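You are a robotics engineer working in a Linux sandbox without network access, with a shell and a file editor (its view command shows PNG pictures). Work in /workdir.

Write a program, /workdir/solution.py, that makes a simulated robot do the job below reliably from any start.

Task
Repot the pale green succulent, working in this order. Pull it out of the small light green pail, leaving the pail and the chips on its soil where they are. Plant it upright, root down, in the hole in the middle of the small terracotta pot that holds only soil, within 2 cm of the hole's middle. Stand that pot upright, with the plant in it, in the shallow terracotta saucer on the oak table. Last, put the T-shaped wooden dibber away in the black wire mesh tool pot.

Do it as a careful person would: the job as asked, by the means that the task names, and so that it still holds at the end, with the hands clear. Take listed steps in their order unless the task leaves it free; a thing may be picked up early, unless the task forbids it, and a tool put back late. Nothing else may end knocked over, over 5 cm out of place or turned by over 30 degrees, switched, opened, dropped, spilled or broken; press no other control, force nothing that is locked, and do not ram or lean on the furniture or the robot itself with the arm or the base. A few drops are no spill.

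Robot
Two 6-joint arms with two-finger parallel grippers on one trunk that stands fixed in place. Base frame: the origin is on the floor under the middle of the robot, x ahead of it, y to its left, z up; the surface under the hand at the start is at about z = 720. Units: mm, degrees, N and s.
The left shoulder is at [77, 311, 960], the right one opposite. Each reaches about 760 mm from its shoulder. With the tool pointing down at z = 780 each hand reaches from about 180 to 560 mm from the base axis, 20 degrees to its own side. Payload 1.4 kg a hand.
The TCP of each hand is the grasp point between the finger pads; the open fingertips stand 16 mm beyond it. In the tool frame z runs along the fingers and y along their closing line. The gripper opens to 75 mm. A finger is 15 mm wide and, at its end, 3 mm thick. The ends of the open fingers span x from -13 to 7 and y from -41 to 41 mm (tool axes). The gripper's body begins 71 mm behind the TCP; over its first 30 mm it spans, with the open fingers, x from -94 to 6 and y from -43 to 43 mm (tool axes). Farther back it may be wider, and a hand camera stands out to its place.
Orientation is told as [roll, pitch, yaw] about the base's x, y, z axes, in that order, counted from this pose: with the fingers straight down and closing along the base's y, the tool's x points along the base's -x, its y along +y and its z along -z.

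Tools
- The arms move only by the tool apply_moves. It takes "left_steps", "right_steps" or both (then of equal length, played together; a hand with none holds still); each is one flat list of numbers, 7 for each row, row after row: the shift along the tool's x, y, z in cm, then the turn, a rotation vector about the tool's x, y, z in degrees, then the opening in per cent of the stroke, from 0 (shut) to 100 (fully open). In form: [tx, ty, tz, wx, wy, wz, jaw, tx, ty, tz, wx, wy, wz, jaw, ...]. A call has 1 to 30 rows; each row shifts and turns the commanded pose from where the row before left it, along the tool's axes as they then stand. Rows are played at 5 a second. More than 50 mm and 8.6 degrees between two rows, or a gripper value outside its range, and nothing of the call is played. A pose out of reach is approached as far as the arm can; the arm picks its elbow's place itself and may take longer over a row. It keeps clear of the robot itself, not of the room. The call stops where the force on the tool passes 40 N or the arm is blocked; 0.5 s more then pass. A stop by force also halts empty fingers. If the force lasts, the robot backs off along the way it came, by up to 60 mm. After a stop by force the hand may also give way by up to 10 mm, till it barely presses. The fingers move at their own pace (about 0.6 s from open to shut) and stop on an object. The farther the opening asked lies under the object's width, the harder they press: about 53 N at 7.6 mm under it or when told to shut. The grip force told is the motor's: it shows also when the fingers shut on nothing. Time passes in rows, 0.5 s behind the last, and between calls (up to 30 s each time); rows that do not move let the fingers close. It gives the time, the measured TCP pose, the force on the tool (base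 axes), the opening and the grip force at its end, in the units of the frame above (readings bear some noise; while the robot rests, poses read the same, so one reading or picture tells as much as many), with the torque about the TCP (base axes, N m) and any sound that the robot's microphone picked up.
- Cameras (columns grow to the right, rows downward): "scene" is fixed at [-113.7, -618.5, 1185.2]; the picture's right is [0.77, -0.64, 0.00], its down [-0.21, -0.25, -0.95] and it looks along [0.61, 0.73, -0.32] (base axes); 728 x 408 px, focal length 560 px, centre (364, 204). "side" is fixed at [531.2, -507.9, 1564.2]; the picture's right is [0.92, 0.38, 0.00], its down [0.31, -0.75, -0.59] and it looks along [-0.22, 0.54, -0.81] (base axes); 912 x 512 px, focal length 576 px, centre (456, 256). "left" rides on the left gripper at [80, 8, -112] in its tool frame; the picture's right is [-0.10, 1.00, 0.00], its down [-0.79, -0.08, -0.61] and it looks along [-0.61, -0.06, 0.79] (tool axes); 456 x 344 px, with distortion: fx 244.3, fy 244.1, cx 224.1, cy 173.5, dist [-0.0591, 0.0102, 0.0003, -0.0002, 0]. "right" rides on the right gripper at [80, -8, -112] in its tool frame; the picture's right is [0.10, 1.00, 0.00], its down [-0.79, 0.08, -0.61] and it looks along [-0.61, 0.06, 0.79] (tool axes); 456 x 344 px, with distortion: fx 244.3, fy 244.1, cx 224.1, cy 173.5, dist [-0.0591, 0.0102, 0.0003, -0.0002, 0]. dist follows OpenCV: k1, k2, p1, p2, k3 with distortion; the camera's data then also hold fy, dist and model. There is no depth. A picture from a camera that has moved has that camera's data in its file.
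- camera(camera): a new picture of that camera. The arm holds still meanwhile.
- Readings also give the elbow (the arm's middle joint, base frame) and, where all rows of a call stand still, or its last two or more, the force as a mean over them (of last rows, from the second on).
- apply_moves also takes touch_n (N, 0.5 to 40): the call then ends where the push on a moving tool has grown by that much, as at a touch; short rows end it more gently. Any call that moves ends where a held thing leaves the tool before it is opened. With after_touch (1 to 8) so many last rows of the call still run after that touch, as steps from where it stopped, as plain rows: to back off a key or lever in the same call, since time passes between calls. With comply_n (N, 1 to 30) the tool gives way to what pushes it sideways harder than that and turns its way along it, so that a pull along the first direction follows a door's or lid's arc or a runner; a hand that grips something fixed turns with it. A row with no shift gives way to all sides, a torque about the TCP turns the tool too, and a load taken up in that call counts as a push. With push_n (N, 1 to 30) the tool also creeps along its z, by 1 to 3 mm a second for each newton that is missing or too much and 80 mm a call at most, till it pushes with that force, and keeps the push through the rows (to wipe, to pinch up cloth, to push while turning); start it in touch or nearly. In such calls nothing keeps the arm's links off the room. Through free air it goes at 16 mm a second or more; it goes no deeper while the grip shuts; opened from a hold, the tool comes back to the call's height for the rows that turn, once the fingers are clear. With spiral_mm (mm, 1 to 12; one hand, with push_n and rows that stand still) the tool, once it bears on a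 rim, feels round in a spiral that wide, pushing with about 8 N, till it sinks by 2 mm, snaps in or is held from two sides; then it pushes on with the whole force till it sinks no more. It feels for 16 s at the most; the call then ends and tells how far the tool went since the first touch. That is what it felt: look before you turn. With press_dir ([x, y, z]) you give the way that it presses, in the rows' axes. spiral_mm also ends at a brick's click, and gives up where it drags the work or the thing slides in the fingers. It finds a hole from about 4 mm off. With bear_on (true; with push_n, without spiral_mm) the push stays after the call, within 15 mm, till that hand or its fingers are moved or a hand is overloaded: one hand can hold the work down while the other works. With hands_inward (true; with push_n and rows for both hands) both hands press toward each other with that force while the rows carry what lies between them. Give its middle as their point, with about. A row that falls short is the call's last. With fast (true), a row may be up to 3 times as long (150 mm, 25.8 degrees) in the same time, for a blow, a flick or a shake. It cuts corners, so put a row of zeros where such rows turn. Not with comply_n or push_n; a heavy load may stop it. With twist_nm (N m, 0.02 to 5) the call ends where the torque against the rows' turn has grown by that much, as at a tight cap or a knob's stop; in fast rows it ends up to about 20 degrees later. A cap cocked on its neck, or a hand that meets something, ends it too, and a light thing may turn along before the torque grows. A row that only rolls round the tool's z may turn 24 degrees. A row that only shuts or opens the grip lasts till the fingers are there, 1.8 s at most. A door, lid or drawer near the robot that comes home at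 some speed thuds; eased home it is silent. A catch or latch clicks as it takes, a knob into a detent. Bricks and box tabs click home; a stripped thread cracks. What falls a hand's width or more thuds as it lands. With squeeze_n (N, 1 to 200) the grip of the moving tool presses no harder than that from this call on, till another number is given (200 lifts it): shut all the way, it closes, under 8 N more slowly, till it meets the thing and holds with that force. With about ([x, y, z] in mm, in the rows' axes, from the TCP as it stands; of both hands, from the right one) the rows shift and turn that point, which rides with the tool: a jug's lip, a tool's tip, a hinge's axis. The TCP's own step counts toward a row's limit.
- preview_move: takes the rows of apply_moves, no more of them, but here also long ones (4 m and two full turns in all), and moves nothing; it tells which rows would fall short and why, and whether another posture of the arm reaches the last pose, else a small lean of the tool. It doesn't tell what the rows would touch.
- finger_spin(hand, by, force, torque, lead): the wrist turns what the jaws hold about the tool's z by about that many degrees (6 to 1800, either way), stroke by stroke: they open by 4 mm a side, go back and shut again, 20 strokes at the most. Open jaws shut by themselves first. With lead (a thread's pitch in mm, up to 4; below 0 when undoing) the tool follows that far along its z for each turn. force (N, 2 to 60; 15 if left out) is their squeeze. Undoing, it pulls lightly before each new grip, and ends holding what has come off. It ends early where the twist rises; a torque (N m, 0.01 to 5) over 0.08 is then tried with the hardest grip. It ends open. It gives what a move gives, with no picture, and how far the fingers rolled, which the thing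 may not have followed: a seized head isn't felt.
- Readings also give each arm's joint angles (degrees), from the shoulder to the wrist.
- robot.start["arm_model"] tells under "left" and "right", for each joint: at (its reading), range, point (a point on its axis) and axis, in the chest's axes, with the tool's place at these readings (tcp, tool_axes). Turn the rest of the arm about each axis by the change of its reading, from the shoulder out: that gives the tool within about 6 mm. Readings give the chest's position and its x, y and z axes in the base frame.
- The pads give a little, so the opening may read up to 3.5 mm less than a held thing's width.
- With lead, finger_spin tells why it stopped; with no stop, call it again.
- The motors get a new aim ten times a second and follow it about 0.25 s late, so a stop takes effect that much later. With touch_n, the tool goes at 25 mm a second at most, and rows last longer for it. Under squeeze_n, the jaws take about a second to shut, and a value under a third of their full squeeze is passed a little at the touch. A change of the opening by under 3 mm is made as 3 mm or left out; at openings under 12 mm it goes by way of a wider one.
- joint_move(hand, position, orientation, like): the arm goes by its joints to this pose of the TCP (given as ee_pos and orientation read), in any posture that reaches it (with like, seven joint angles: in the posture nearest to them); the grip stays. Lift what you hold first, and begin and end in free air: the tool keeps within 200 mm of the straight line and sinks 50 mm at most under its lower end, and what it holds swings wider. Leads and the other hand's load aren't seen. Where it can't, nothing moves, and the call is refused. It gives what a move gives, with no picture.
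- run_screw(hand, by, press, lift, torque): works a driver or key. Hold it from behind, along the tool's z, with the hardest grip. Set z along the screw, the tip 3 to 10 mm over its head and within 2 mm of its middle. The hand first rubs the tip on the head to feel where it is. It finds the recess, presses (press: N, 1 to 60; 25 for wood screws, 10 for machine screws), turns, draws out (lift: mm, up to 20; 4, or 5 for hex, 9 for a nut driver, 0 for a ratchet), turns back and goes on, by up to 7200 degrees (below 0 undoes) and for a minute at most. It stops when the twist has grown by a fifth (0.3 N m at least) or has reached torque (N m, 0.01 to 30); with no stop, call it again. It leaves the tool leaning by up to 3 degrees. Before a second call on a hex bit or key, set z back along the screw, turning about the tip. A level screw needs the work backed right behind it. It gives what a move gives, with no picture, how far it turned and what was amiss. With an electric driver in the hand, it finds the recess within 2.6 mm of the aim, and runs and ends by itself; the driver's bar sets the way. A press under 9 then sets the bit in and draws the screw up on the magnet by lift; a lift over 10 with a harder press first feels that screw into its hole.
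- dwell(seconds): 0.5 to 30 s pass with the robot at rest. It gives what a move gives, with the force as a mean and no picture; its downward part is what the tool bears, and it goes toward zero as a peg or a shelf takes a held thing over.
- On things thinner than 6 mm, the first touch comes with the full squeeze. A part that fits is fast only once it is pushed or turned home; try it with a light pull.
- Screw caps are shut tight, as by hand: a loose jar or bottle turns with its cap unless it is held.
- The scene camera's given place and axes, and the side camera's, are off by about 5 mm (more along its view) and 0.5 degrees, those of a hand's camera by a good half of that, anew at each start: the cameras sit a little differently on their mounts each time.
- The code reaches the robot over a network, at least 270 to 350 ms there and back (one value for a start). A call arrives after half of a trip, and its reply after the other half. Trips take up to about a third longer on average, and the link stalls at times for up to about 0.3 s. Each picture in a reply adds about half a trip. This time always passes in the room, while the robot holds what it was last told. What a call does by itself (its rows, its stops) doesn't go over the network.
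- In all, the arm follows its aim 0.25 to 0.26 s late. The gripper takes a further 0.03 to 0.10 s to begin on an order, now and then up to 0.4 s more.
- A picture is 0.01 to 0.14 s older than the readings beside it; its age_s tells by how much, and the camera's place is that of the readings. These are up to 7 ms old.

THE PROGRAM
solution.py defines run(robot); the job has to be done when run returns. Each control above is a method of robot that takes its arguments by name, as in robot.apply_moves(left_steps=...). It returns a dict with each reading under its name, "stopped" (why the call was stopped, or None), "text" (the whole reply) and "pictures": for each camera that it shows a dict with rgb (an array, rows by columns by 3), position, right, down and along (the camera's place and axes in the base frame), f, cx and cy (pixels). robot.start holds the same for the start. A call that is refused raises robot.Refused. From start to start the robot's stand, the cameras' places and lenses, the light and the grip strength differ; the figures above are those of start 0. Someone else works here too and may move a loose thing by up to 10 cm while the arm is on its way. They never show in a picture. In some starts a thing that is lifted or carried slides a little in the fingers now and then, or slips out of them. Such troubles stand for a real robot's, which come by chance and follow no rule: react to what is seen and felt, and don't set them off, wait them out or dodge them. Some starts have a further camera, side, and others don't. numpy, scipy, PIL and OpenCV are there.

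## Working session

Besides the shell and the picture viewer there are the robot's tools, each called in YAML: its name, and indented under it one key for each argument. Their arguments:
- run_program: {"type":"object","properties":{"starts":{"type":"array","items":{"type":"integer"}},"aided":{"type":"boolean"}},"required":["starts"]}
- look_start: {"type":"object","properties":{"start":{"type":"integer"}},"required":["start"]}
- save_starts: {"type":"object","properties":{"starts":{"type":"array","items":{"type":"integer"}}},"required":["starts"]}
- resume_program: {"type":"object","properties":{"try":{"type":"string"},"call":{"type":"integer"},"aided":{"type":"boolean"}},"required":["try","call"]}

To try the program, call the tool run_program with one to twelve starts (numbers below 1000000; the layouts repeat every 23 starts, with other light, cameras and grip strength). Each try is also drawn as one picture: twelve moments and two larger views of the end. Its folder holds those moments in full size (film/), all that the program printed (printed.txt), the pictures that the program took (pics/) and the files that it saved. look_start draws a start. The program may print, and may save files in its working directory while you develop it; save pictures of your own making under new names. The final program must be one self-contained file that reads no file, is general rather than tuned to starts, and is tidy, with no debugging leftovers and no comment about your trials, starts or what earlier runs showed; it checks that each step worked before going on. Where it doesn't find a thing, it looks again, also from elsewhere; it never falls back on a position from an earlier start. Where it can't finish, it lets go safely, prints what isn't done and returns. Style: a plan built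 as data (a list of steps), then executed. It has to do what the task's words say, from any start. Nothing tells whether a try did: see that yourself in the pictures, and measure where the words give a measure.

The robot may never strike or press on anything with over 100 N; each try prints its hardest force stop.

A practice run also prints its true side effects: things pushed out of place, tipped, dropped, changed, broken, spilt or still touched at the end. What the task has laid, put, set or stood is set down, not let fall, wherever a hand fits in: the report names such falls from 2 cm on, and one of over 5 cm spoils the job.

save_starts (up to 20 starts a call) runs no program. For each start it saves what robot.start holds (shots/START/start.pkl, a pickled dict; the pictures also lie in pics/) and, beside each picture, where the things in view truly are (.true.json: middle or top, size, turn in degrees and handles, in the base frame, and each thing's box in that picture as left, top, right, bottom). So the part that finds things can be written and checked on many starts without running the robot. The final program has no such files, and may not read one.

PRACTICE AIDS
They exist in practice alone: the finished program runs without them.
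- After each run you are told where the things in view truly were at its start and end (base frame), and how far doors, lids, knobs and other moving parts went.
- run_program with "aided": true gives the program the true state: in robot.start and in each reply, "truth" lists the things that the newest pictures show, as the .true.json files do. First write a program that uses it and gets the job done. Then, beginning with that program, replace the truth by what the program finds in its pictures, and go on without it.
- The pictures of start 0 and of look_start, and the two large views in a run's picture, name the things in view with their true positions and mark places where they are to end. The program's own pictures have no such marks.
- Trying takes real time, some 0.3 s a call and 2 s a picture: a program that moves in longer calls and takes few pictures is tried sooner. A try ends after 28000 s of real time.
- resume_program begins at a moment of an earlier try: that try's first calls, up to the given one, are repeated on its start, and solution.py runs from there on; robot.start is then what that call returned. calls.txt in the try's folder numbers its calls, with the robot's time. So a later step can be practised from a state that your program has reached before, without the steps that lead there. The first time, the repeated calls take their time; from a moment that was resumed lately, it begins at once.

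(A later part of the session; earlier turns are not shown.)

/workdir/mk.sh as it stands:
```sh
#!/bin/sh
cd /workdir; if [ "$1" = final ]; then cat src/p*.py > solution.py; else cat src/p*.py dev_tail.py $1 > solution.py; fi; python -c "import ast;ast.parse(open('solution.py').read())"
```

```bash
cd /workdir && cat src/p1_geometry.py src/p2_camera.py
```

```text
"""Repot the succulent, stand its pot in the saucer and put the dibber away.

Lengths are in mm and angles in degrees; poses are 4 x 4 matrices in the base frame.
The arms' readings are some degrees off, so each arm first calibrates itself from the
pictures of its own camera. Every thing is then measured again just before it is touched.
"""
import itertools
from dataclasses import dataclass

import cv2
import numpy as np
from scipy import ndimage
from scipy.optimize import least_squares
from scipy.spatial.transform import Rotation

# ------------------------------------------------------------------------------ geometry

UP = np.array([0.0, 0.0, 1.0])
FINGERS_DOWN = np.diag([-1.0, 1.0, -1.0])


def unit(v):
    return v / np.maximum(np.linalg.norm(v, axis=-1, keepdims=True), 1e-9)


def turn(vector):
    """The rotation matrix of a rotation vector."""
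    return cv2.Rodrigues(np.radians(np.asarray(vector, float)))[0]


def turn_of(matrix):
    return Rotation.from_matrix(matrix).as_rotvec(degrees=True)


def heading(angle):
    return np.array([np.cos(np.radians(angle)), np.sin(np.radians(angle)), 0.0])


def bearing(vector):
    return np.degrees(np.arctan2(vector[1], vector[0]))


def pose(position=(0.0, 0.0, 0.0), axes=np.eye(3)):
    frame = np.eye(4)
    frame[:3, :3], frame[:3, 3] = axes, position
    return frame


def inverse(frame):
    return pose(-frame[:3, :3].T @ frame[:3, 3], frame[:3, :3].T)


def carry(frame, points):
    return np.asarray(points, float) @ frame[:3, :3].T + frame[:3, 3]


def moved(frame, shift):
    return pose(frame[:3, 3] + shift, frame[:3, :3])


def subdivided(frames, length, angle):
    """The poses after the first along straight lines through frames, in steps no larger than given."""
    steps = []
    for before, after in zip(frames, frames[1:]):
        shift, swing = after[:3, 3] - before[:3, 3], turn_of(after[:3, :3] @ before[:3, :3].T)
        count = 1 + int(max(np.linalg.norm(shift) / length, np.linalg.norm(swing) / angle))
        steps += [pose(before[:3, 3] + share * shift, turn(share * swing) @ before[:3, :3])
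                  for share in np.arange(1, count + 1) / count]
    return steps


def tool_axes(azimuth, lean=0.0, roll=0.0):
    """Fingers down, rolled about the vertical, then leant so that they point toward azimuth."""
    return turn(UP * azimuth) @ turn([0, -lean, 0]) @ turn(UP * roll) @ FINGERS_DOWN


class Chain:
    """Forward and inverse kinematics of one arm, in terms of its joint readings."""

    def __init__(self, start, side):
        model = start["arm_model"][side]
        chest = pose(start["chest position"], np.array(start["chest axes"]).T)
        self.used = [i for i, (low, high) in enumerate(model["range"]) if high > low]
        self.home = np.array(model["at"])[self.used]
        self.limits = np.array(model["range"])[self.used]
        self.points = carry(chest, model["point"])[self.used]
        self.axes = unit(np.array(model["axis"])[self.used] @ chest[:3, :3].T)
        axes = Rotation.from_matrix(np.array(model["tool_axes"]).T).as_matrix()
        self.tool = chest @ pose(model["tcp"], axes)

    def links(self, joints):
        """The tool's pose, and each joint's axis and a point on it."""
        frame, axes, points = np.eye(4), [], []
        for axis, point, angle in zip(self.axes, self.points, joints - self.home):
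            axes.append(frame[:3, :3] @ axis)
            points.append(carry(frame, point))
            rotation = turn(axis * angle)
            frame = frame @ pose(point - rotation @ point, rotation)
        return frame @ self.tool, np.array(axes), np.array(points)

    def forward(self, joints):
        return self.links(joints)[0]

    def solve(self, target, joints, margin=0.0):
        """The joints nearest to a pose, and how far they leave the tool from it."""
        low, high = self.limits[:, 0] + margin, self.limits[:, 1] - margin
        for _ in range(40):
            frame, axes, points = self.links(joints)
            error = np.r_[target[:3, 3] - frame[:3, 3],
                          3 * turn_of(target[:3, :3] @ frame[:3, :3].T)]
            if np.abs(error).max() < 0.01:
                break
            slopes = np.c_[np.radians(np.cross(axes, frame[:3, 3] - points)), 3 * axes].T
            step = np.linalg.solve(slopes.T @ slopes + 0.02 * np.eye(6), slopes.T @ error)
            joints = np.clip(joints + step * min(1, 20 / np.abs(step).max()), low, high)
        return joints, np.abs(error).max()


# ------------------------------------------------------------------------------ hand cameras

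# The outline of a finger: z in the tool frame, its thickness there, and x of its slanted back.
FINGER_FRONT = 7.0
FINGER_Z = np.array([14, 10, 5, 0, -5, -10, -15, -20, -25, -30, -35, -40, -45, -50.0])
FINGER_THICKNESS = np.array([2.2, 3.4, 4.3, 5.2, 6.1, 6.9, 8.3, 10.3, 12.4, 14.4, 16.5, 18.6, 20.7, 22.6])
FINGER_BACK = np.array([-4.3, -8.4, -12.7, -16.6, -20.3, -23.0, -26.5, -28.9, -32.7, -36.5])
FINGERTIP = 16.0
STROKE = 75.0

# Mixes of red, green and blue.
BRIGHT = (0.5, 0.35, 0.15)
RED = (1.0, 0.0, 0.0)
WARM = (1.0, 0.0, -1.0)
GREEN = (-0.5, 1.0, -0.5)
YELLOW = (0.5, 0.5, -1.0)


def finger_outlines(opening):
    """The edges that the hand's camera sees against the room, with the way out of the finger."""
    back_z = FINGER_Z[:len(FINGER_BACK)]
    for side in (-1, 1):
        front = np.broadcast_arrays(FINGER_FRONT, side * (opening / 2 + FINGER_THICKNESS), FINGER_Z)
        yield np.stack(front, 1), side
        yield np.stack(np.broadcast_arrays(FINGER_BACK, side * opening / 2, back_z), 1), -side


class Optics:
    """What is known of one arm's errors: joint offsets, shift of its foot and camera mount."""

    # The usual size of: six joint offsets, the foot's shift, the camera's turn on its mount.
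    SPREAD = np.array([0.7, 1.0, 0.6, 4.0, 1.5, 2.5, 2.5, 2.5, 2.5, 0.3, 0.3, 0.4])

    def __init__(self, start, side):
        self.chain = Chain(start, side)
        self.told_mount = inverse(self.chain.tool) @ camera_pose(start["pictures"][side])
        self.mount_shift = np.zeros(3)
        self.set_errors(np.zeros(12))

    def set_errors(self, errors):
        self.errors, self.offsets = errors, errors[:6]
        ahead = np.array([0.0, 30.0, 80.0, 70.0, 90.0, 0.0])
        drift = self.chain.forward(ahead + self.offsets) - self.chain.forward(ahead)
        self.foot = pose(errors[6:9] - drift[:3, 3])

    def mount(self):
        axes = turn(self.errors[9:]) @ self.told_mount[:3, :3]
        return pose(self.told_mount[:3, 3] + self.mount_shift, axes)

    def tool_at(self, joints):
        """Where the tool truly is at these joint readings."""
        return self.foot @ self.chain.forward(joints + self.offsets)

    def joints_for(self, target, near, margin=0.0):
        joints, miss = self.chain.solve(inverse(self.foot) @ target, near + self.offsets, margin)
        return joints - self.offsets, miss


def camera_pose(picture):
    axes = np.array([picture["right"], picture["down"], picture["along"]]).T
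    return pose(picture["position"], Rotation.from_matrix(axes).as_matrix())


class Shot:
    """A picture of a hand's camera, white-balanced on the grey gripper."""

    def __init__(self, picture, optics, joints, opening):
        self.optics, self.opening = optics, opening
        self.focal = np.array([picture["f"], picture.get("fy", picture["f"])])
        self.centre = np.array([picture["cx"], picture["cy"]])
        self.distortion = np.array(picture.get("dist", np.zeros(5)), float)
        told = camera_pose(picture) @ inverse(optics.told_mount)
        self.joints = optics.chain.solve(told, joints)[0]
        self.rgb = picture["rgb"].astype(np.float32)
        self.locate()
        body = self.fill(self.project_tool(list(itertools.product([0], [-25, 25], [-75, -95]))))
        grey = np.median(self.rgb[body > 0], axis=0)
        self.rgb *= grey.mean() / grey
        self.mask_gripper()

    def locate(self):
        self.tool = self.optics.tool_at(self.joints)
        self.camera = self.tool @ self.optics.mount()
        self.eye = self.camera[:3, 3]

    def mask_gripper(self):
        """Sets self.free: where the picture shows the room and not the gripper."""
        half = self.opening / 2
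        parts = [list(itertools.product([10, -30], [-max(half + 28, 52), max(half + 28, 52)], [-60, -95]))]
        for side in (-1, 1):
            tip = [(7, half, 17), (7, half + 3, 17), (-4, half, 16)]
            waist = [(7, half, -12), (7, half + 7.5, -12), (-25, half, -12)]
            foot = [(7, half, -60), (7, half + 27, -60), (-62, half, -60)]
            parts += [np.array(corners) * [1, side, 1] for corners in (tip + waist, waist + foot)]
        hidden = np.max([self.fill(self.project_tool(part)) for part in parts], axis=0)
        self.free = 1 - cv2.dilate(hidden, np.ones((7, 7), np.uint8))
        self.free[:2] = self.free[-2:] = self.free[:, :2] = self.free[:, -2:] = 0

    def mask_held(self, points):
        self.free[self.fill(self.project_tool(points)) > 0] = 0

    def fill(self, pixels):
        hull = cv2.convexHull(np.round(pixels).astype(np.int32))
        return cv2.fillConvexPoly(np.zeros(self.rgb.shape[:2], np.uint8), hull, 1)

    def pixels(self, points):
        """Where points given in the camera's frame appear."""
        flat = np.clip(points[..., :2] / np.maximum(points[..., 2:], 1.0), -1.8, 1.8)
        x, y = flat[..., 0], flat[..., 1]
        k1, k2, p1, p2, k3 = self.distortion
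        r2 = x * x + y * y
        gain = 1 + r2 * (k1 + r2 * (k2 + r2 * k3))
        bent = [x * gain + 2 * p1 * x * y + p2 * (r2 + 2 * x * x),
                y * gain + 2 * p2 * x * y + p1 * (r2 + 2 * y * y)]
        return np.stack(bent, -1) * self.focal + self.centre

    def project(self, points):
        return self.pixels(carry(inverse(self.camera), points))

    def project_tool(self, points):
        return self.pixels(carry(inverse(self.optics.mount()), points))

    def rays(self, pixels):
        """Unit directions through pixels, in the camera's frame."""
        lens = np.array([[self.focal[0], 0, self.centre[0]], [0, self.focal[1], self.centre[1]], [0, 0, 1]])
        flat = cv2.undistortPoints(np.asarray(pixels, float).reshape(-1, 1, 2), lens, self.distortion)[:, 0]
        return unit(np.c_[flat, np.ones(len(flat))])

    def on_plane(self, pixels, height):
        rays = self.rays(pixels) @ self.camera[:3, :3].T
        return self.eye + rays * ((height - self.eye[2]) / np.minimum(rays[:, 2:], -0.05))

    def aim_point(self, height):
        """The middle of what the shot shows of a level plane."""
        return self.on_plane([self.centre * [1, 0.7]], height)[0]

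    def channel(self, mix):
        return self.rgb @ np.float32(mix)

    def sees(self, pixels):
        return sample(self.free, pixels, cv2.INTER_NEAREST) > 0


def sample(image, pixels, method=cv2.INTER_LINEAR):
    grid = np.float32(pixels).reshape(-1, pixels.shape[-2], 2)
    return cv2.remap(image, grid, None, method).reshape(pixels.shape[:-1] + image.shape[2:])


def find_edges(image, pixels, normals, reach):
    """Along each normal, the place within reach where the image rises most, and that rise."""
    steps = np.arange(-reach - 3, reach + 3.1, 0.5)
    profile = sample(image, pixels[:, None] + steps[:, None] * normals[:, None], cv2.INTER_CUBIC)
    slope = 2 * ndimage.gaussian_filter1d(profile, 1.6, order=1)[:, 5:-5]
    steps = steps[5:-5]
    best = 1 + (slope * np.exp(-0.5 * (steps / (1.2 * reach)) ** 2))[:, 1:-1].argmax(1)
    before, peak, after = (slope[np.arange(len(best)), best + k] for k in (-1, 0, 1))
    nudge = np.clip(0.5 * (after - before) / np.maximum(2 * peak - before - after, 1e-3), -1, 1)
    return pixels + (steps[best] + 0.5 * nudge)[:, None] * normals, peak


def calibrate_mount(optics, shots):
    """Shifts the camera on its mount till the fingers' outline falls where the pictures show it."""
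    shots = [shot for shot in shots if shot.opening > STROKE - 5]
    for reach in (14, 8, 4, 2.5, 2):
        points, found, normals = [], [], []
        for shot in shots:
            warm = shot.channel(WARM)
            for outline, way in finger_outlines(shot.opening):
                pixels = shot.project_tool(outline)
                normal = unit(np.gradient(pixels, axis=0)[:, ::-1] * [1, -1])
                normal *= way * np.sign(normal[:, :1])
                edge, rise = find_edges(warm, pixels, normal, reach)
                clear = (rise > 8) & (np.abs(sample(warm, edge - 4 * normal)) < 15)
                points.append(outline[clear])
                found.append(edge[clear])
                normals.append(normal[clear])
        points, found, normals = map(np.concatenate, (points, found, normals))

        def misses(shift):
            optics.mount_shift = shift
            return np.r_[((shots[0].project_tool(points) - found) * normals).sum(1), shift / 10]

        optics.mount_shift = least_squares(misses, optics.mount_shift, loss="cauchy", f_scale=reach / 5).x


def keypoints(shot):
    """Rays to the picture's distinct spots, and their descriptions."""
    grey = np.clip(shot.channel(BRIGHT), 0, 255).astype(np.uint8)
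    grey, free = (cv2.resize(image, None, fx=1.5, fy=1.5) for image in (grey, shot.free))
    free = cv2.erode(free, np.ones((9, 9), np.uint8))
    spots, looks = cv2.SIFT_create(1500, contrastThreshold=0.012).detectAndCompute(grey, free)
    pixels = (np.array([spot.pt for spot in spots]) + 0.25) / 1.5 - 0.5
    return shot.rays(pixels), np.sqrt(looks / looks.sum(1, keepdims=True))


def match_spots(shots):
    """Pairs of rays to the same spot: index and ray of the one shot, index and ray of the other."""
    spots = [keypoints(shot) for shot in shots]
    matches = []
    for i, j in itertools.combinations(range(len(shots)), 2):
        if np.linalg.norm(shots[i].eye - shots[j].eye) < 25:
            continue
        likeness = spots[i][1] @ spots[j][1].T
        partner = likeness.argmax(1)
        second, first = np.partition(likeness, -2, axis=1)[:, -2:].T
        sure = (likeness.argmax(0)[partner] == np.arange(len(partner))) & (1 - first < 0.6 * (1 - second))
        if sure.sum() >= 12:
            matches.append((np.full(sure.sum(), i), spots[i][0][sure],
                            np.full(sure.sum(), j), spots[j][0][partner[sure]]))
    return [np.concatenate(column) for column in zip(*matches)]


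def cross_rays(shots, matches):
    """Where matched rays come closest, by how many pixels they miss, and their parallax."""
    i, ray_i, j, ray_j = matches
    cameras = np.array([shot.camera for shot in shots])
    a, b = (np.einsum("nij,nj->ni", cameras[k, :3, :3], ray) for k, ray in ((i, ray_i), (j, ray_j)))
    base = cameras[j, :3, 3] - cameras[i, :3, 3]
    across = np.cross(a, b)
    lever = np.sqrt((np.cross(base, a) ** 2).sum(1) + (np.cross(base, b) ** 2).sum(1))
    miss = shots[0].focal[0] * (across * base).sum(1) / lever
    distance = (np.cross(base, b) * across).sum(1) / np.maximum((across ** 2).sum(1), 1e-9)
    return cameras[i, :3, 3] + a * distance[:, None], miss, np.linalg.norm(across, axis=1)


def calibrate_joints(optics, shots):
    """Finds both arms' errors from spots seen in several shots. Returns those spots' places."""
    matches = match_spots(shots)

    def misses(scaled, tolerance):
        for each, part in zip(optics, scaled.reshape(len(optics), -1)):
            each.set_errors(part * Optics.SPREAD)
        for shot in shots:
            shot.locate()
        miss = cross_rays(shots, matches)[1] / tolerance
        return np.r_[0.5 * np.sign(miss) * np.sqrt(np.log1p(miss ** 2)), scaled]

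    scaled = np.concatenate([each.errors / Optics.SPREAD for each in optics])
    for tolerance in (6.0, 2.0, 0.7):
        scaled = least_squares(misses, scaled, args=(tolerance,), max_nfev=12, ftol=1e-4).x
    misses(scaled, 1.0)
    places, miss, parallax = cross_rays(shots, matches)
    return places[(np.abs(miss) < 0.8) & (parallax > 0.15)]


def table_height(spots):
    """The height of the level on which the spots cover the widest area."""
    spots = spots[spots[:, 2] > 400]
    levels = np.abs(spots[:, 2] - spots[:, 2, None]) < 6
    widest = max(levels, key=lambda level: len(np.unique(spots[level, :2] // 30, axis=0)))
    return np.median(spots[np.abs(spots[:, 2] - np.median(spots[widest, 2])) < 6, 2])
```

```bash
cd /workdir && cat src/p3_things.py src/p4_shapes.py
```

```text
# ------------------------------------------------------------------------------ finding things

# Colours as ranges of redness (100 log R/G) and yellowness (100 log G/B).
TERRACOTTA = ((28, 90), (16, 80))
SOIL = ((10, 33), (4, 29))
BLACK = ((-10, 16), (-10, 12))
PALE_GREEN = ((-25, 15), (18, 55))
LEAF = ((-45, 2), (30, 110))
ROSETTE = ((-45, 8), (28, 120))
PALE_WOOD = ((5, 36), (28, 70))

LEAF_HEIGHT = 63.0
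ARM_RANGE = 700.0


def has_colour(rgb, colour):
    logs = 100 * np.log(rgb + 4)
    (red_low, red_high), (yellow_low, yellow_high) = colour
    red, yellow = logs[..., 0] - logs[..., 1], logs[..., 1] - logs[..., 2]
    return (red > red_low) & (red < red_high) & (yellow > yellow_low) & (yellow < yellow_high)


@dataclass(frozen=True)
class Edge:
    """One side of a ring of round wire; arc counts from the point nearest to the camera."""
    radius: float
    height: float
    side: float  # half the wire's thickness: above 0 its outer side, below 0 its inner side
    arc: tuple
    mix: tuple
    sign: int  # 1 where the mix grows outward, -1 where it falls
    contrast: float


@dataclass(frozen=True)
class Patch:
    """A ring-shaped area, and the least share of it that has a colour."""
    radii: tuple
    height: float
    colour: tuple
    share: float
    arc: tuple = (0, 180)


@dataclass(frozen=True)
class Vessel:
    name: str
    radius: float
    height: float
    edges: tuple
    patches: tuple

    def find(self, shot, table):
        found = find_vessel(shot, self, table)
        return found and pose(found[0])


PAIL = Vessel("green pail", 38, 57,
              (Edge(35.8, 57, -1.0, (0, 75), GREEN, 1, 3), Edge(36.9, 57, 1.0, (70, 180), GREEN, -1, 4)),
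              (Patch((0, 10), 62, LEAF, 0.5), Patch((35.5, 37), 56, PALE_GREEN, 0.4)))
POT = Vessel("small terracotta pot", 36, 66,
             (Edge(34, 64, -2.0, (0, 95), RED, 1, 10), Edge(34, 64, 2.0, (70, 180), RED, -1, 4)),
             (Patch((8, 24), 56, SOIL, 0.7), Patch((33.5, 35), 65, TERRACOTTA, 0.6)))
PLANTED_POT = Vessel("planted pot", 36, 66, (POT.edges[0], Edge(34, 64, 2.0, (70, 130), RED, -1, 4)),
                     (Patch((0, 12), 72, LEAF, 0.4), POT.patches[1]))
SAUCER = Vessel("saucer", 75, 28,
                (Edge(72.2, 27, -2.5, (0, 180), RED, 1, 1.5), Edge(72.2, 27, 2.5, (50, 180), RED, -1, 2)),
                (Patch((40, 72), 20, TERRACOTTA, 0.6),))
MESH_POT = Vessel("mesh pot", 40, 98,
                  (Edge(38.5, 94, -2.0, (60, 180), WARM, -1, 3), Edge(39.5, 94, 2.0, (60, 180), WARM, 1, 3),
                   Edge(40, 0, 1.0, (0, 100), WARM, 1, 5)),
                  (Patch((0, 30), 3, BLACK, 0.6),))


def ring_angles(arc, facing, step=5):
    half = np.arange(arc[0] + step / 2, arc[1], step)
    angles = np.radians(facing + np.r_[half, -half])
    return np.c_[np.cos(angles), np.sin(angles), np.zeros(len(angles))]


def edge_pixels(shot, edge, foot, spokes):
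    """Where an edge of a vessel standing at foot appears, and its outward normals."""
    points = foot + edge.radius * spokes + edge.height * UP
    pixels = shot.project(points)
    along = shot.project(points + np.cross(UP, spokes)) - pixels
    normals = unit(along[:, ::-1] * [1, -1])
    normals *= np.sign((normals * (shot.project(points + spokes) - pixels)).sum(1, keepdims=True))
    scale = shot.focal[0] / ((points - shot.eye) @ shot.camera[:3, 2])
    return pixels + normals * (edge.side * scale)[:, None], normals


def fit_vessel(shot, vessel, foot):
    """Moves a vessel's foot till its edges lie on the picture's. Returns it and the share that fit."""
    foot, start = np.array(foot, float), np.array(foot, float)
    spokes = [ring_angles(edge.arc, bearing(shot.eye - foot)) for edge in vessel.edges]
    images = [edge.sign * shot.channel(edge.mix) for edge in vessel.edges]

    def outline(place):
        parts = [edge_pixels(shot, edge, place, each) for edge, each in zip(vessel.edges, spokes)]
        return [np.concatenate(column) for column in zip(*parts)]

    for reach in (5, 3, 2, 2):
        found, clear, seen = [], [], []
        for edge, each, image in zip(vessel.edges, spokes, images):
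            pixels, normals = edge_pixels(shot, edge, foot, each)
            places, rise = find_edges(image, pixels, normals, reach)
            found.append(places)
            seen.append(shot.sees(pixels))
            clear.append(seen[-1] & (rise > edge.contrast))
        found, clear, seen = map(np.concatenate, (found, clear, seen))
        if clear.sum() < 15:
            return foot, 0.0
        normals = outline(foot)[1]

        def misses(place):
            return np.r_[((outline(place)[0] - found) * normals).sum(1)[clear], (place - start) / 20]

        foot = least_squares(misses, foot, loss="cauchy", f_scale=reach / 5, max_nfev=8).x
    return foot, (np.abs(misses(foot)[:-3]) < 1.0).sum() / max(seen.sum(), 0.5 * len(seen))


def colours_match(shot, vessel, foot):
    for patch in vessel.patches:
        spokes = ring_angles(patch.arc, bearing(shot.eye - foot), 10)
        points = foot + patch.height * UP + np.linspace(*patch.radii, 5)[:, None, None] * spokes
        pixels = shot.project(points)
        seen = shot.sees(pixels)
        if seen.mean() < 0.15 or has_colour(sample(shot.rgb, pixels)[seen], patch.colour).mean() < patch.share:
            return False
    return True


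class TopView:
    """A shot redrawn as a map of a level plane."""

    def __init__(self, shot, middle, span, cell):
        self.shot, self.cell = shot, cell
        steps = np.arange(-span, span, cell)
        self.xy = np.stack(np.meshgrid(middle[0] + steps, middle[1] + steps, indexing="ij"), -1)

    def pixels(self, height):
        return self.shot.project(np.dstack([self.xy, np.full(self.xy.shape[:2], height)]))

    def ring(self, inner, outer):
        """A ring's weights, and the rows' and columns' part of its outward direction."""
        steps = np.arange(-np.ceil(outer / self.cell) - 1, np.ceil(outer / self.cell) + 2) * self.cell
        rows, columns = np.meshgrid(steps, steps, indexing="ij")
        radius = np.maximum(np.hypot(rows, columns), 1e-6)
        weights = np.clip(1 + np.minimum(radius - inner, outer - radius) / self.cell, 0, 1)
        return weights / weights.sum(), rows / radius, columns / radius


def vessel_candidates(view, vessel, table):
    """Places where the vessel's rings and colours both show."""
    score = 0.0
    for edge in vessel.edges:
        pixels = view.pixels(table + edge.height)
        image = sample(edge.sign * view.shot.channel(edge.mix), pixels)
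        slopes = np.gradient(cv2.GaussianBlur(image, (0, 0), 0.7))
        gain = view.shot.sees(pixels) / (np.hypot(*slopes) + edge.contrast)
        weights, *outward = view.ring(edge.radius + edge.side, edge.radius + edge.side)
        score += sum(cv2.filter2D(slope * gain, -1, weights * part, borderType=cv2.BORDER_CONSTANT)
                     for slope, part in zip(slopes, outward)) / len(vessel.edges)
    for patch in vessel.patches:
        pixels = view.pixels(table + patch.height)
        coloured = has_colour(sample(view.shot.rgb, pixels), patch.colour) & view.shot.sees(pixels)
        share = cv2.filter2D(np.float32(coloured), -1, view.ring(*patch.radii)[0])
        score *= np.minimum(1, share / (0.7 * patch.share))
    score *= np.linalg.norm(view.xy, axis=-1) < ARM_RANGE
    peaks = (score == ndimage.maximum_filter(score, 9)) & (score > 0.08)
    return [np.r_[xy, table] for xy in view.xy[peaks][np.argsort(-score[peaks])[:4]]]


def find_vessel(shot, vessel, table):
    """The foot of the vessel if the shot shows it, and how well it fits; else None."""
    view = TopView(shot, shot.aim_point(table), 1.1 * (shot.eye[2] - table), 2.5)
    best = None
    for guess in vessel_candidates(view, vessel, table):
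        foot, fit = fit_vessel(shot, vessel, guess)
        standing = abs(foot[2] - table) < 4 + 0.03 * np.linalg.norm(foot - shot.eye)
        if standing and fit > (best[1] if best else 0.55) and colours_match(shot, vessel, foot):
            sight = foot + vessel.height * UP - shot.eye
            best = foot + sight * (table - foot[2]) / sight[2], fit
    return best


# The dibber, counted from the middle of its handle along the shaft.
HANDLE_LENGTH, HANDLE_RADIUS, PALE_SHAFT, DIBBER_LENGTH = 45.0, 7.0, 101.0, 130.0


def blobs(view, height, colour, where=True):
    """The areas of a colour on a level plane as arrays of points, the largest first."""
    pixels = view.pixels(height)
    rgb = sample(view.shot.rgb, pixels, cv2.INTER_CUBIC).clip(0, 255)
    mask = has_colour(rgb, colour) & (rgb[..., 1] > 25) & view.shot.sees(pixels) & where
    mask = ndimage.binary_fill_holes(ndimage.binary_opening(mask, iterations=2))
    labels = ndimage.label(mask)[0]
    return [view.xy[labels == 1 + k] for k in np.argsort(-np.bincount(labels.ravel())[1:])[:8]]


class Dibber:
    name = "dibber"

    def find(self, shot, table):
        """The pose of the lying dibber, with x from the handle's middle to the tip; else None."""
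        view = TopView(shot, shot.aim_point(table), shot.eye[2] - table, 1.0)
        for points in blobs(view, table + HANDLE_RADIUS, PALE_WOOD):
            if not 1000 < len(points) < 2400:
                continue
            middle = points.mean(0)
            way = np.linalg.svd(points - middle, full_matrices=False)[2][0]
            way *= np.sign((((points - middle) @ way) ** 3).sum())
            along, across = (points - middle) @ way, (points - middle) @ [-way[1], way[0]]
            handle = along < along.min() + 2 * HANDLE_RADIUS
            arms = np.abs(across) > 10
            if (abs(np.ptp(along) - PALE_SHAFT - HANDLE_RADIUS) < 14 and abs(np.ptp(across[handle]) - HANDLE_LENGTH) < 9
                    and handle[arms].mean() > 0.75):
                place = middle + way * along[arms].mean()
                return pose([*place, table + HANDLE_RADIUS], turn(UP * bearing(way)))
        return None


DIBBER = Dibber()


def find_leaves(shot, foot):
    """The rosette's area, seen on the level of its outer leaves, in a vessel standing at foot."""
    view = TopView(shot, foot, 36, 0.4)
    on_soil = shot.eye[:2] + (view.xy - shot.eye[:2]) * (1 + 12 / (shot.eye[2] - foot[2] - LEAF_HEIGHT))
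    inside = np.maximum(*(np.linalg.norm(xy - foot[:2], axis=-1) for xy in (view.xy, on_soil))) < 34
    found = blobs(view, foot[2] + LEAF_HEIGHT, ROSETTE, inside)
    return found[0] if found and len(found[0]) * view.cell ** 2 > 600 else None


def leaf_grip(leaves, azimuth):
    """For a hand facing azimuth: how far a pad can rock on the leaves' tips, and the grip's middle."""
    middle = leaves.mean(0)
    ahead, across = ((leaves - middle) @ heading(azimuth + extra)[:2] for extra in (0, 90))
    rock, reach = [], []
    for side in (across, -across):
        back, centre, front = (side[np.abs(ahead - strip) < 3.3].max() for strip in (-6.6, 0, 6.6))
        reach.append(max(back, centre, front))
        rock.append(reach[-1] - min(back, front))
    return min(rock), middle + heading(azimuth + 90)[:2] * (reach[0] - reach[1]) / 2


def sight_root(shots, load_pose):
    """How far the held root's tip lies from load_pose on its level; None unless it is plain to see.

    The root is what shows yellow in all shots, while the dark soil passes behind it."""
    steps = np.arange(-16, 16.1, 0.5)
    ahead, across = np.meshgrid(steps, steps, indexing="ij")
    points = carry(load_pose, np.dstack([ahead, across, 0 * ahead]))
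    image = np.min([sample(shot.channel(YELLOW), shot.project_tool(points)) for shot in shots], axis=0)
    window = np.s_[18:43, 18:47]
    tip = np.clip(3.5 - np.hypot(np.minimum(ahead[window], 0), across[window]), -1, 1)
    likeness = cv2.matchTemplate(image, np.float32(tip), cv2.TM_CCOEFF_NORMED)
    best = np.unravel_index(likeness.argmax(), likeness.shape)
    offset = np.array([ahead[best] - ahead[window][0, 0], across[best] - across[window][0, 0], 0])
    return offset if likeness.max() > 0.7 else None
```

```bash
cd /workdir && cat src/p5_arm.py src/p6_job.py
```

```text
# ------------------------------------------------------------------------------ moving an arm


class Trouble(Exception):
    """A step did not go as planned."""


@dataclass(frozen=True)
class Load:
    """A thing to carry: the openings and the squeeze that hold it, and boxes around it."""
    name: str
    widths: tuple
    squeeze: float
    boxes: tuple


class Arm:
    """One arm, moved by true poses. Friction makes each joint trail its aim, so the aim leads."""

    PLAY = np.array([0.22, 0.7, 0.6, 0.45, 0.3, 0.35])
    ROWS_A_SECOND = 5
    JOINT_SPEED = 25.0

    def __init__(self, robot, side):
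        self.robot, self.side = robot, side
        self.optics = Optics(robot.start, side)
        self.chain = self.optics.chain
        self.shoulder = self.chain.points[0]
        self.joints = self.chain.home
        self.leads = np.array([-self.PLAY, self.PLAY])
        self.jaw = STROKE
        self.aim = self.load = self.load_pose = None
        self.note(robot.start)

    @property
    def tool(self):
        return self.optics.tool_at(self.joints)

    def note(self, reply):
        axes = Rotation.from_euler("xyz", reply[f"{self.side}_orientation"], degrees=True).as_matrix()
        self.joints = self.chain.solve(pose(reply[f"{self.side}_ee_pos"], axes @ FINGERS_DOWN), self.joints)[0]
        self.opening = reply[f"{self.side}_gripper_width"]

    # Poses

    def outward(self, position):
        return heading(bearing(position - self.shoulder))

    def facing(self, position, lean=0.0, roll=0.0):
        """A pose whose fingers lean away from the shoulder."""
        return pose(position, tool_axes(bearing(position - self.shoulder), lean, roll))

    def upright(self, position):
        """An upright frame whose x points away from the shoulder."""
        return pose(position, turn(UP * bearing(position - self.shoulder)))

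    def holding(self, place):
        """The tool's pose that has the load at place."""
        return place @ inverse(self.load_pose)

    def reaches(self, target):
        near = np.array([bearing(target[:3, 3] - self.shoulder), 35, 90, 55, 90, 0])
        return self.optics.joints_for(target, near, margin=3)[1] < 0.1

    def within_reach(self, target):
        """The pose, drawn toward the shoulder as far as it has to be."""
        nearer = (moved(target, -back * self.outward(target[:3, 3])) for back in range(0, 200, 10))
        return next(filter(self.reaches, nearer), target)

    # Moves

    def anchor(self):
        """Commands the pose that the arm is in, so that the commanded pose is known."""
        self.aim = self.chain.forward(self.joints)
        angles = Rotation.from_matrix(self.aim[:3, :3] @ FINGERS_DOWN).as_euler("xyz", degrees=True)
        self.note(self.robot.joint_move(hand=self.side, position=self.aim[:3, 3].tolist(),
                                        orientation=angles.tolist()))

    def play(self, aims, **options):
        """Sends commanded poses as rows."""
        aims = subdivided([self.aim, *aims], 45, 8)
        for first in range(0, len(aims), 30):
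            batch, rows = [self.aim] + aims[first:first + 30], []
            for before, after in zip(batch, batch[1:]):
                step = inverse(before) @ after
                rows += [*step[:3, 3] / 10, *turn_of(step[:3, :3]), 100 * self.jaw / STROKE]
            reply = self.robot.apply_moves(**{f"{self.side}_steps": [float(x) for x in rows]}, **options)
            self.note(reply)
            self.aim = batch[-1]
            if reply["stopped"] or "out of reach" in reply["text"]:
                self.anchor()
                raise Trouble(f"the {self.side} arm was {reply['stopped'] or 'short of its aim'}")

    def path(self, targets, speed):
        """The joints at each row, along straight lines through the targets, easing in and out."""
        frames = [self.tool] + subdivided([self.tool, *targets], 8, 2)
        joints, seconds = [self.joints], [0.0]
        for before, after in zip(frames, frames[1:]):
            solved, miss = self.optics.joints_for(after, joints[-1])
            if miss > 3:
                raise Trouble(f"the {self.side} arm can't reach {after[:3, 3].round()}")
            seconds.append(seconds[-1] + max(np.linalg.norm((after - before)[:3, 3]) / speed,
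                                             np.abs(solved - joints[-1]).max() / self.JOINT_SPEED))
            joints.append(solved)
        shares = np.linspace(0, 1, 3 + int(self.ROWS_A_SECOND * seconds[-1]))[1:]
        times = seconds[-1] * (shares - 0.1 * np.sin(2 * np.pi * shares))
        return np.array([np.interp(times, seconds, column) for column in np.transpose(joints)]).T

    def lead(self):
        return self.chain.solve(self.aim, self.joints)[0] - self.joints

    def move(self, *targets, speed=120):
        """Moves through the targets, and learns from where the joints come to rest."""
        lead, last = self.lead(), self.joints
        rising, travel, aims = np.zeros(6, int), np.zeros(6), []
        for joints in self.path(targets, speed):
            moving = np.abs(joints - last) > 0.06
            now_rising = np.where(moving, joints > last, rising)
            travel = travel * (now_rising == rising) + moving * np.abs(joints - last)
            rising, last = now_rising, np.where(moving, joints, last)
            lead = np.where(moving, self.leads[rising, range(6)], lead)
            aims.append(self.chain.forward(joints + lead))
        self.play(aims + aims[-1:])
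        self.leads[rising, range(6)] += 0.3 * np.clip(self.lead() - lead, -0.5, 0.5) * (travel > 1)

    def shift(self, shift, speed):
        self.move(moved(self.tool, shift), speed=speed)

    def nudge(self, shift):
        """Shifts the commanded pose, leaving the leads as they are."""
        self.play([moved(self.aim, shift / 2), moved(self.aim, shift)])

    def glide(self, target, way, steps=4):
        """Comes to a pose along a way, in short steps that each make up for the error so far."""
        self.move(moved(target, -way), speed=25)
        for left in np.linspace(1, 0, steps + 1)[1:] ** 1.3:
            self.nudge((target - self.tool)[:3, 3] - left * way)

    def lower(self, most):
        """Goes on downward till something bears the hand or its load. Returns whether something did."""
        start = self.tool[2, 3]
        for depth in np.arange(4, most + 4, 4):
            self.nudge(-4 * UP)
            if self.tool[2, 3] > start - depth + 5:
                return True
        return False

    def relax(self):
        """Takes the leads back, so that the arm neither presses nor creeps on."""
        lead, rest = self.lead(), self.leads.mean(0)
        self.play([self.chain.forward(self.joints + lead + share * (rest - lead)) for share in (0.4, 0.8, 1)])

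    # The hand

    def set_jaw(self, opening, squeeze=200):
        self.jaw = float(np.clip(opening, 0, STROKE))
        self.play([self.aim] * (5 if self.jaw == 0 else 2), squeeze_n=squeeze)

    def grip(self, load, place):
        """Shuts the fingers on a thing whose own frame is at place."""
        self.relax()
        self.set_jaw(0, load.squeeze)
        self.load, self.load_pose = load, inverse(self.tool) @ place
        self.check_grip()

    def check_grip(self):
        least, most = self.load.widths
        if not least < self.opening < most:
            raise Trouble(f"the {self.load.name} isn't held right")

    def release(self, opening):
        self.relax()
        self.set_jaw(opening)
        self.load = None

    def shoot(self):
        """A picture from the hand's camera, taken once the arm is at rest."""
        for _ in range(3):
            picture = self.robot.camera(camera=self.side)["pictures"][self.side]
            shot = Shot(picture, self.optics, self.joints, self.opening)
            if np.linalg.norm((shot.tool - self.tool)[:3, 3]) < 2:
                break
            self.play([self.aim])
        for box in self.load.boxes if self.load else ():
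            shot.mask_held(carry(self.load_pose, list(itertools.product(*box))))
        return shot


# ------------------------------------------------------------------------------ the job

# Places to look from: position of the tool, lean, roll and opening.
LOOKOUTS = {
    "right": [((330, -200, 1000), 10, 0, 0), ((330, -60, 1000), 15, 0, 0), ((400, -200, 980), 0, 0, 0),
              ((400, -100, 960), 0, -40, 75), ((400, -130, 960), 20, 40, 75), ((390, -150, 940), -10, -60, 75)],
    "left": [((330, 330, 1000), 10, 0, 0), ((340, 150, 1000), 10, 0, 0), ((340, 0, 1000), 10, 0, 0),
             ((380, 0, 930), 0, 30, 75), ((360, 40, 940), 15, -10, 75), ((420, 170, 950), 10, -45, 75)]}
PARKING = {"right": (280, -330, 1000), "left": (280, 330, 1000)}

# Heights over the table.
CRUISE = 190.0
ROOT_IN_PAIL, ROOT_IN_POT, POT_SOIL, SAUCER_FLOOR = 28.0, 35.0, 56.0, 8.0
UNDER_LEAVES = 57.5

LEAN = 15.0

# Each load's frame lies at its lower end: the root's tip, the pot's foot, the dibber's point.
HELD_PLANT = Load("succulent", (38, 50), 10, (((-24, 24), (-26, 26), (30, 45)), ((-5, 5), (-5, 5), (0, 30))))
HELD_POT = Load("pot", (64, 74), 200, (((-30, 30), (-34, 34), (0, 70)),))
HELD_DIBBER = Load("dibber", (5, 14), 200, (((-DIBBER_LENGTH, 0), (-8, 8), (-6, 6)),))


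class Job:
    """The arms, what is known of the table, and the steps of the work."""

    def __init__(self, robot):
        self.left, self.right = Arm(robot, "left"), Arm(robot, "right")
        self.table = None
        self.places = {}

    # Looking and travelling

    def survey(self):
        """Calibrates both arms, and finds the table's height and the things on it."""
        shots = []
        for arm in (self.right, self.left):
            arm.anchor()
            for position, lean, roll, arm.jaw in LOOKOUTS[arm.side]:
                arm.move(arm.facing(np.array(position, float), lean, roll))
                shots.append(arm.shoot())
            calibrate_mount(arm.optics, [shot for shot in shots if shot.optics is arm.optics])
            if arm is self.right:
                arm.move(arm.facing(np.array(PARKING[arm.side], float)))
        for shot in shots:
            shot.locate()
            shot.mask_gripper()
        self.table = table_height(calibrate_joints([self.right.optics, self.left.optics], shots))
        for thing, arm in ((PAIL, self.left), (POT, self.left), (SAUCER, self.right),
                           (MESH_POT, self.right), (DIBBER, self.right)):
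            sightings = (self.spot(shot, thing) for shot in reversed(shots) if shot.optics is arm.optics)
            self.places[thing] = next((place for place in sightings if place is not None), None)

    def spot(self, shot, thing):
        return thing.find(shot, self.table)

    def travel(self, arm, target, cruise=CRUISE):
        """Goes to a pose, over the tops of all things unless it is close by."""
        ends = [arm.tool, target] if np.linalg.norm((target - arm.tool)[:2, 3]) > 20 else []
        high = [moved(end, max(self.table + cruise - end[2, 3], 0) * UP) for end in ends]
        arm.move(*map(arm.within_reach, high), target, speed=120 if ends else 50)

    def search(self, arm, thing):
        """Looks for a thing around where it last was, then from all lookouts."""
        spots = [np.array(position, float) for position, *_ in LOOKOUTS[arm.side]]
        if self.places.get(thing) is not None:
            last = self.places[thing][:3, 3]
            spots[:0] = carry(arm.upright(last), [(-back, side, CRUISE + 20)
                                                  for back, side in ((50, 0), (70, 80), (70, -80), (150, 0))])
        for position in spots:
            self.travel(arm, arm.within_reach(arm.facing(position, 10)))
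            place = self.spot(arm.shoot(), thing)
            if place is not None:
                return place
        raise Trouble(f"the {thing.name} is nowhere to be seen")

    def home_in(self, arm, thing, hover, cruise=CRUISE):
        """Takes the hand to hover(place) till the thing is seen to be at that place.

        Returns the place as measured from there, and the shot."""
        for _ in range(6):
            if self.places.get(thing) is None:
                self.places[thing] = self.search(arm, thing)
            self.travel(arm, hover(self.places[thing]), cruise)
            shot = arm.shoot()
            place = self.spot(shot, thing)
            if place is None:
                self.places[thing] = self.search(arm, thing)
                continue
            self.places[thing] = place
            if np.linalg.norm((hover(place) - arm.tool)[:2, 3]) < 10:
                return place, shot
        raise Trouble(f"the {thing.name} can't be made out from close by")

    def park(self, arm):
        self.travel(arm, arm.facing(np.array(PARKING[arm.side], float)))

    # The succulent

    def pull_plant(self):
        arm = self.left
        pail, shot = self.home_in(arm, PAIL, lambda place: arm.within_reach(
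            arm.facing(place[:3, 3] + 140 * UP - 10 * arm.outward(place[:3, 3]), 7, 30)))
        leaves = find_leaves(shot, pail[:3, 3])
        if leaves is None:
            raise Trouble("the succulent isn't to be seen in the pail")
        preferred = bearing(pail[:3, 3] - arm.shoulder) + 33
        azimuth = min(preferred + np.arange(-20, 21, 2),
                      key=lambda angle: leaf_grip(leaves, angle)[0] + 0.1 * abs(angle - preferred))
        stem = pose(np.r_[leaf_grip(leaves, azimuth)[1] - pail[:2, 3], 0], turn(UP * azimuth))

        def grasp(place):
            tips = pose([-5, 0, UNDER_LEAVES], tool_axes(0, LEAN))
            return place @ stem @ tips @ pose([-FINGER_FRONT, 0, -FINGERTIP])

        arm.jaw = 55
        pail, shot = self.home_in(arm, PAIL, lambda place: moved(grasp(place), 28 * UP))
        pail = pose(fit_vessel(shot, PAIL, pail[:3, 3])[0] - 1.2 * UP)
        arm.glide(grasp(pail), -18 * UP, steps=5)
        arm.grip(HELD_PLANT, moved(pail @ stem, ROOT_IN_PAIL * UP))
        arm.shift(40 * UP, speed=20)
        arm.check_grip()
        arm.shoot()

    def plant(self):
        arm = self.left

        def root_over(place, height):
            return arm.holding(arm.upright(place[:3, 3] + height * UP))

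        for aside in [np.zeros(3)] * 2 + [3 * heading(angle) for angle in range(0, 360, 60)]:
            shots = []
            for height in (POT_SOIL + 28, POT_SOIL + 16):
                pot, shot = self.home_in(arm, POT, lambda place: root_over(place, height))
                shots.append(shot)
                arm.check_grip()
            offset = sight_root(shots, arm.load_pose)
            if offset is not None:
                arm.load_pose = arm.load_pose @ pose(offset)
            arm.glide(root_over(moved(pot, aside), POT_SOIL + 1), -9 * UP, steps=3)
            arm.lower(36)
            arm.check_grip()
            height = (arm.tool @ arm.load_pose)[2, 3] - self.table
            if height < (POT_SOIL + ROOT_IN_POT) / 2:
                break
            arm.load_pose = arm.load_pose @ pose((POT_SOIL - height) * UP)
            arm.shift(12 * UP, speed=25)
        else:
            raise Trouble("the root doesn't find the hole")
        arm.release(arm.opening + 7)
        arm.shift(14 * UP, speed=15)
        arm.set_jaw(60)
        arm.shift(40 * UP, speed=60)
        self.places[PLANTED_POT] = pot
        self.spot(arm.shoot(), PLANTED_POT)
        self.park(arm)

    # The pot

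    def take_pot(self):
        arm = self.right

        def grasp(place, back=0.0, up=0.0):
            return arm.upright(place[:3, 3]) @ pose([-3 - back, 0, 60 + up], tool_axes(0, LEAN))

        arm.jaw = STROKE
        self.home_in(arm, PLANTED_POT, lambda place: grasp(place, 34, 45))
        pot, _ = self.home_in(arm, PLANTED_POT, lambda place: grasp(place, 34))
        arm.glide(grasp(pot), 26 * arm.outward(pot[:3, 3]), steps=5)
        self.spot(arm.shoot(), PLANTED_POT)
        arm.grip(HELD_POT, arm.upright(pot[:3, 3]))
        arm.shift((SAUCER.height + 22) * UP, speed=50)
        arm.check_grip()
        arm.shoot()

    def stand_pot(self):
        arm = self.right

        def foot_over(place, height):
            return arm.holding(arm.upright(place[:3, 3] + height * UP))

        saucer, _ = self.home_in(arm, SAUCER, lambda place: foot_over(place, SAUCER.height + 18), cruise=0)
        arm.check_grip()
        arm.move(foot_over(saucer, SAUCER_FLOOR + 8), speed=30)
        if not arm.lower(24):
            raise Trouble("the saucer doesn't bear the pot")
        arm.shoot()
        arm.release(STROKE)
        arm.shift(12 * UP - 32 * arm.outward(saucer[:3, 3]), speed=30)
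        arm.shift(50 * UP, speed=80)
        self.spot(arm.shoot(), PLANTED_POT)

    # The dibber

    def take_dibber(self):
        arm = self.right

        def grasp(place):
            return place @ pose([30, 0, -HANDLE_RADIUS], tool_axes(180, -20)) @ pose([4, 0, -FINGERTIP])

        arm.jaw = 26
        dibber, _ = self.home_in(arm, DIBBER, lambda place: moved(grasp(place), 50 * UP))
        arm.glide(moved(grasp(dibber), 4 * UP), -12 * UP, steps=2)
        arm.lower(12)
        arm.shoot()
        arm.grip(HELD_DIBBER, dibber @ pose([DIBBER_LENGTH, 0, -1]))
        arm.shift(40 * UP, speed=60)
        arm.check_grip()
        arm.shoot()

    def stow_dibber(self):
        arm = self.right

        def tip_at(place, height):
            return arm.holding(arm.upright(place[:3, 3]) @ pose([-18, 0, height], turn(UP * 180) @ turn([0, 68, 0])))

        mesh, _ = self.home_in(arm, MESH_POT, lambda place: arm.within_reach(
            arm.facing(place[:3, 3] + 180 * UP - 35 * arm.outward(place[:3, 3]), 10)))
        arm.check_grip()
        arm.move(moved(arm.tool, 30 * UP), tip_at(mesh, MESH_POT.height + 25))
        arm.shoot()
        arm.move(tip_at(mesh, 50), speed=60)
        arm.shoot()
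        arm.move(tip_at(mesh, 6), speed=40)
        arm.shoot()
        arm.release(26)
        arm.move(arm.tool @ pose([0, 0, -50]), speed=80)
        arm.shoot()
        self.travel(arm, arm.within_reach(arm.facing(mesh[:3, 3] + 200 * UP - 35 * arm.outward(mesh[:3, 3]), 10)))
        self.spot(arm.shoot(), MESH_POT)
        self.park(arm)


PLAN = [
    ("look over the table", Job.survey),
    ("pull the succulent out of the pail", Job.pull_plant),
    ("plant it in the small pot", Job.plant),
    ("take the pot", Job.take_pot),
    ("stand it in the saucer", Job.stand_pot),
    ("take the dibber", Job.take_dibber),
    ("put it into the mesh pot", Job.stow_dibber),
]


def run(robot):
    job = Job(robot)
    for index, (_, step) in enumerate(PLAN):
        try:
            step(job)
        except (Trouble, robot.Refused) as trouble:
            print(f"Stopped: {trouble}. Not done: " + "; ".join(text for text, _ in PLAN[index:]))
            return
```

```bash
cd /workdir && ./mk.sh && ls runs | tail -5 && cat dv.sh && cat v18.py
```

```text
014_start3
015_start0
015_start3
016_start0
016_start3
#!/bin/sh
# dv.sh RUN from to : compact dev log
awk -v a=$2 -v b=$3 '/^[0-9]/{n=$1} n>=a&&n<=b' /workdir/runs/$1/dev.txt | sed -e 's/:home_in/:h/; s/:travel/:t/; s/ apply / /; s/ camer / C /; s/\[ */[/g; s/  */ /g; s/small terracotta //' | cut -c1-170
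from off import *
run=sys.argv[1]; import os
f='tmp/%s.pkl'%run
if not os.path.exists(f): pickle.dump(replay(run),open(f,'wb'))
O,S,t=pickle.load(open(f,'rb')); out=[]
for n in map(int,sys.argv[2:]):
    im=show(S[n]); cv2.putText(im,'%d %s'%(n,S[n].tag),(5,15),0,.5,(0,255,255)); out.append(im)
mont(out,'tmp/m1.png',3 if len(out)<10 else 4)
```

run_program:
  starts: [0,1]
  aided: true

```text
start 0: the program ran to its end; ended at 78 s after 40 calls; force stops 0; side effects: pale echeveria is still touched; picture: runs/017_start0/film.png
truly, at the start (base frame, mm): green pail middle [550.0, 200.0, 752.0], turned -90.0 degrees; pale green succulent middle [547.0, 200.0, 773.0], turned -90.0 degrees; planting hole in the small terracotta pot top [400.0, 0.0, 749.0], turned -90.0 degrees; small terracotta pot middle [400.0, 0.0, 753.0], turned -90.0 degrees; plant saucer middle [340.0, -160.0, 734.0], turned -90.0 degrees; wooden dibber middle [480.0, -127.0, 726.0], turned -90.0 degrees; wire mesh tool pot middle [570.0, -200.0, 769.0], turned -90.0 degrees; white planted pot middle [527.0, 108.0, 784.0], turned -90.0 degrees; round terracotta planter middle [623.0, 17.0, 795.0], turned -90.0 degrees
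truly, at the end (base frame, mm): green pail middle [548.0, 199.0, 752.0], turned -91.0 degrees; pale green succulent middle [544.0, 198.0, 774.0], turned -97.0 degrees; planting hole in the small terracotta pot top [400.0, 0.0, 749.0], turned -90.0 degrees; small terracotta pot middle [400.0, 0.0, 753.0], turned -90.0 degrees; plant saucer middle [340.0, -160.0, 734.0], turned -90.0 degrees; wooden dibber middle [480.0, -127.0, 726.0], turned -90.0 degrees; wire mesh tool pot middle [570.0, -200.0, 769.0], turned -90.0 degrees; bark chip middle [521.0, 200.0, 771.0], turned -95.0 degrees; bark chip middle [562.0, 179.0, 771.0], turned -66.0 degrees; coir tuft middle [563.0, 223.0, 771.0], turned 172.0 degrees; bark chip middle [528.0, 222.0, 771.0], turned -100.0 degrees; bark chip middle [552.0, 229.0, 771.0], turned -134.0 degrees; bark chip middle [574.0, 185.0, 771.0], turned -123.0 degrees; withered leaf middle [530.0, 173.0, 771.0], turned 155.0 degrees; bark chip middle [560.0, 171.0, 771.0], turned -128.0 degrees; red-edged succulent middle [636.0, 203.0, 809.0], turned -90.0 degrees
Stopped: the left arm was stopped in row 5 (left hand): the held thing left the tool; the commanded pose is now the measured one. Not done: pull the succulent out of the pail; plant it in the small pot; take the pot; stand it in the saucer; take the dibber; put it into the mesh pot

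start 1: the program ran to its end; ended at 78 s after 39 calls; force stops 0; side effects: pale echeveria is still touched; picture: runs/017_start1/film.png
truly, at the start (base frame, mm): green pail middle [500.0, 150.0, 752.0], turned -90.0 degrees; pale green succulent middle [497.0, 149.0, 773.0], turned -90.0 degrees; planting hole in the small terracotta pot top [350.0, -50.0, 749.0], turned -90.0 degrees; small terracotta pot middle [350.0, -50.0, 753.0], turned -90.0 degrees; plant saucer middle [290.0, -210.0, 734.0], turned -90.0 degrees; wooden dibber middle [430.0, -177.0, 726.0], turned -90.0 degrees; wire mesh tool pot middle [520.0, -250.0, 769.0], turned -90.0 degrees; white planted pot middle [477.0, 58.0, 784.0], turned -90.0 degrees; round terracotta planter middle [573.0, -33.0, 795.0], turned -90.0 degrees; dry leaf middle [589.0, -160.0, 722.0], turned -54.0 degrees; coir tuft middle [515.0, 174.0, 771.0], turned 173.0 degrees; leaf brush middle [445.0, -410.0, 725.0], turned -87.0 degrees; pebble middle [551.0, 180.0, 801.0], turned -119.0 degrees; pebble middle [584.0, 199.0, 800.0], turned -168.0 degrees
truly, at the end (base frame, mm): green pail middle [498.0, 149.0, 752.0], turned -90.0 degrees; pale green succulent middle [494.0, 148.0, 775.0], turned -94.0 degrees; planting hole in the small terracotta pot top [350.0, -50.0, 749.0], turned -90.0 degrees; small terracotta pot middle [350.0, -50.0, 753.0], turned -90.0 degrees; plant saucer middle [290.0, -210.0, 734.0], turned -90.0 degrees; wooden dibber middle [430.0, -177.0, 726.0], turned -90.0 degrees; wire mesh tool pot middle [520.0, -250.0, 769.0], turned -90.0 degrees; bark chip middle [472.0, 148.0, 771.0], turned -97.0 degrees; coir tuft middle [513.0, 173.0, 771.0],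 turned 173.0 degrees; bark chip middle [513.0, 128.0, 771.0], turned -63.0 degrees; bark chip middle [478.0, 172.0, 771.0], turned -105.0 degrees; bark chip middle [501.0, 179.0, 771.0], turned -130.0 degrees; withered leaf middle [481.0, 123.0, 771.0], turned 155.0 degrees; bark chip middle [524.0, 136.0, 771.0], turned -122.0 degrees; bark chip middle [511.0, 121.0, 771.0], turned -126.0 degrees; pebble middle [551.0, 180.0, 801.0], turned -119.0 degrees
Stopped: the succulent isn't held right. Not done: pull the succulent out of the pail; plant it in the small pot; take the pot; stand it in the saucer; take the dibber; put it into the mesh pot
```

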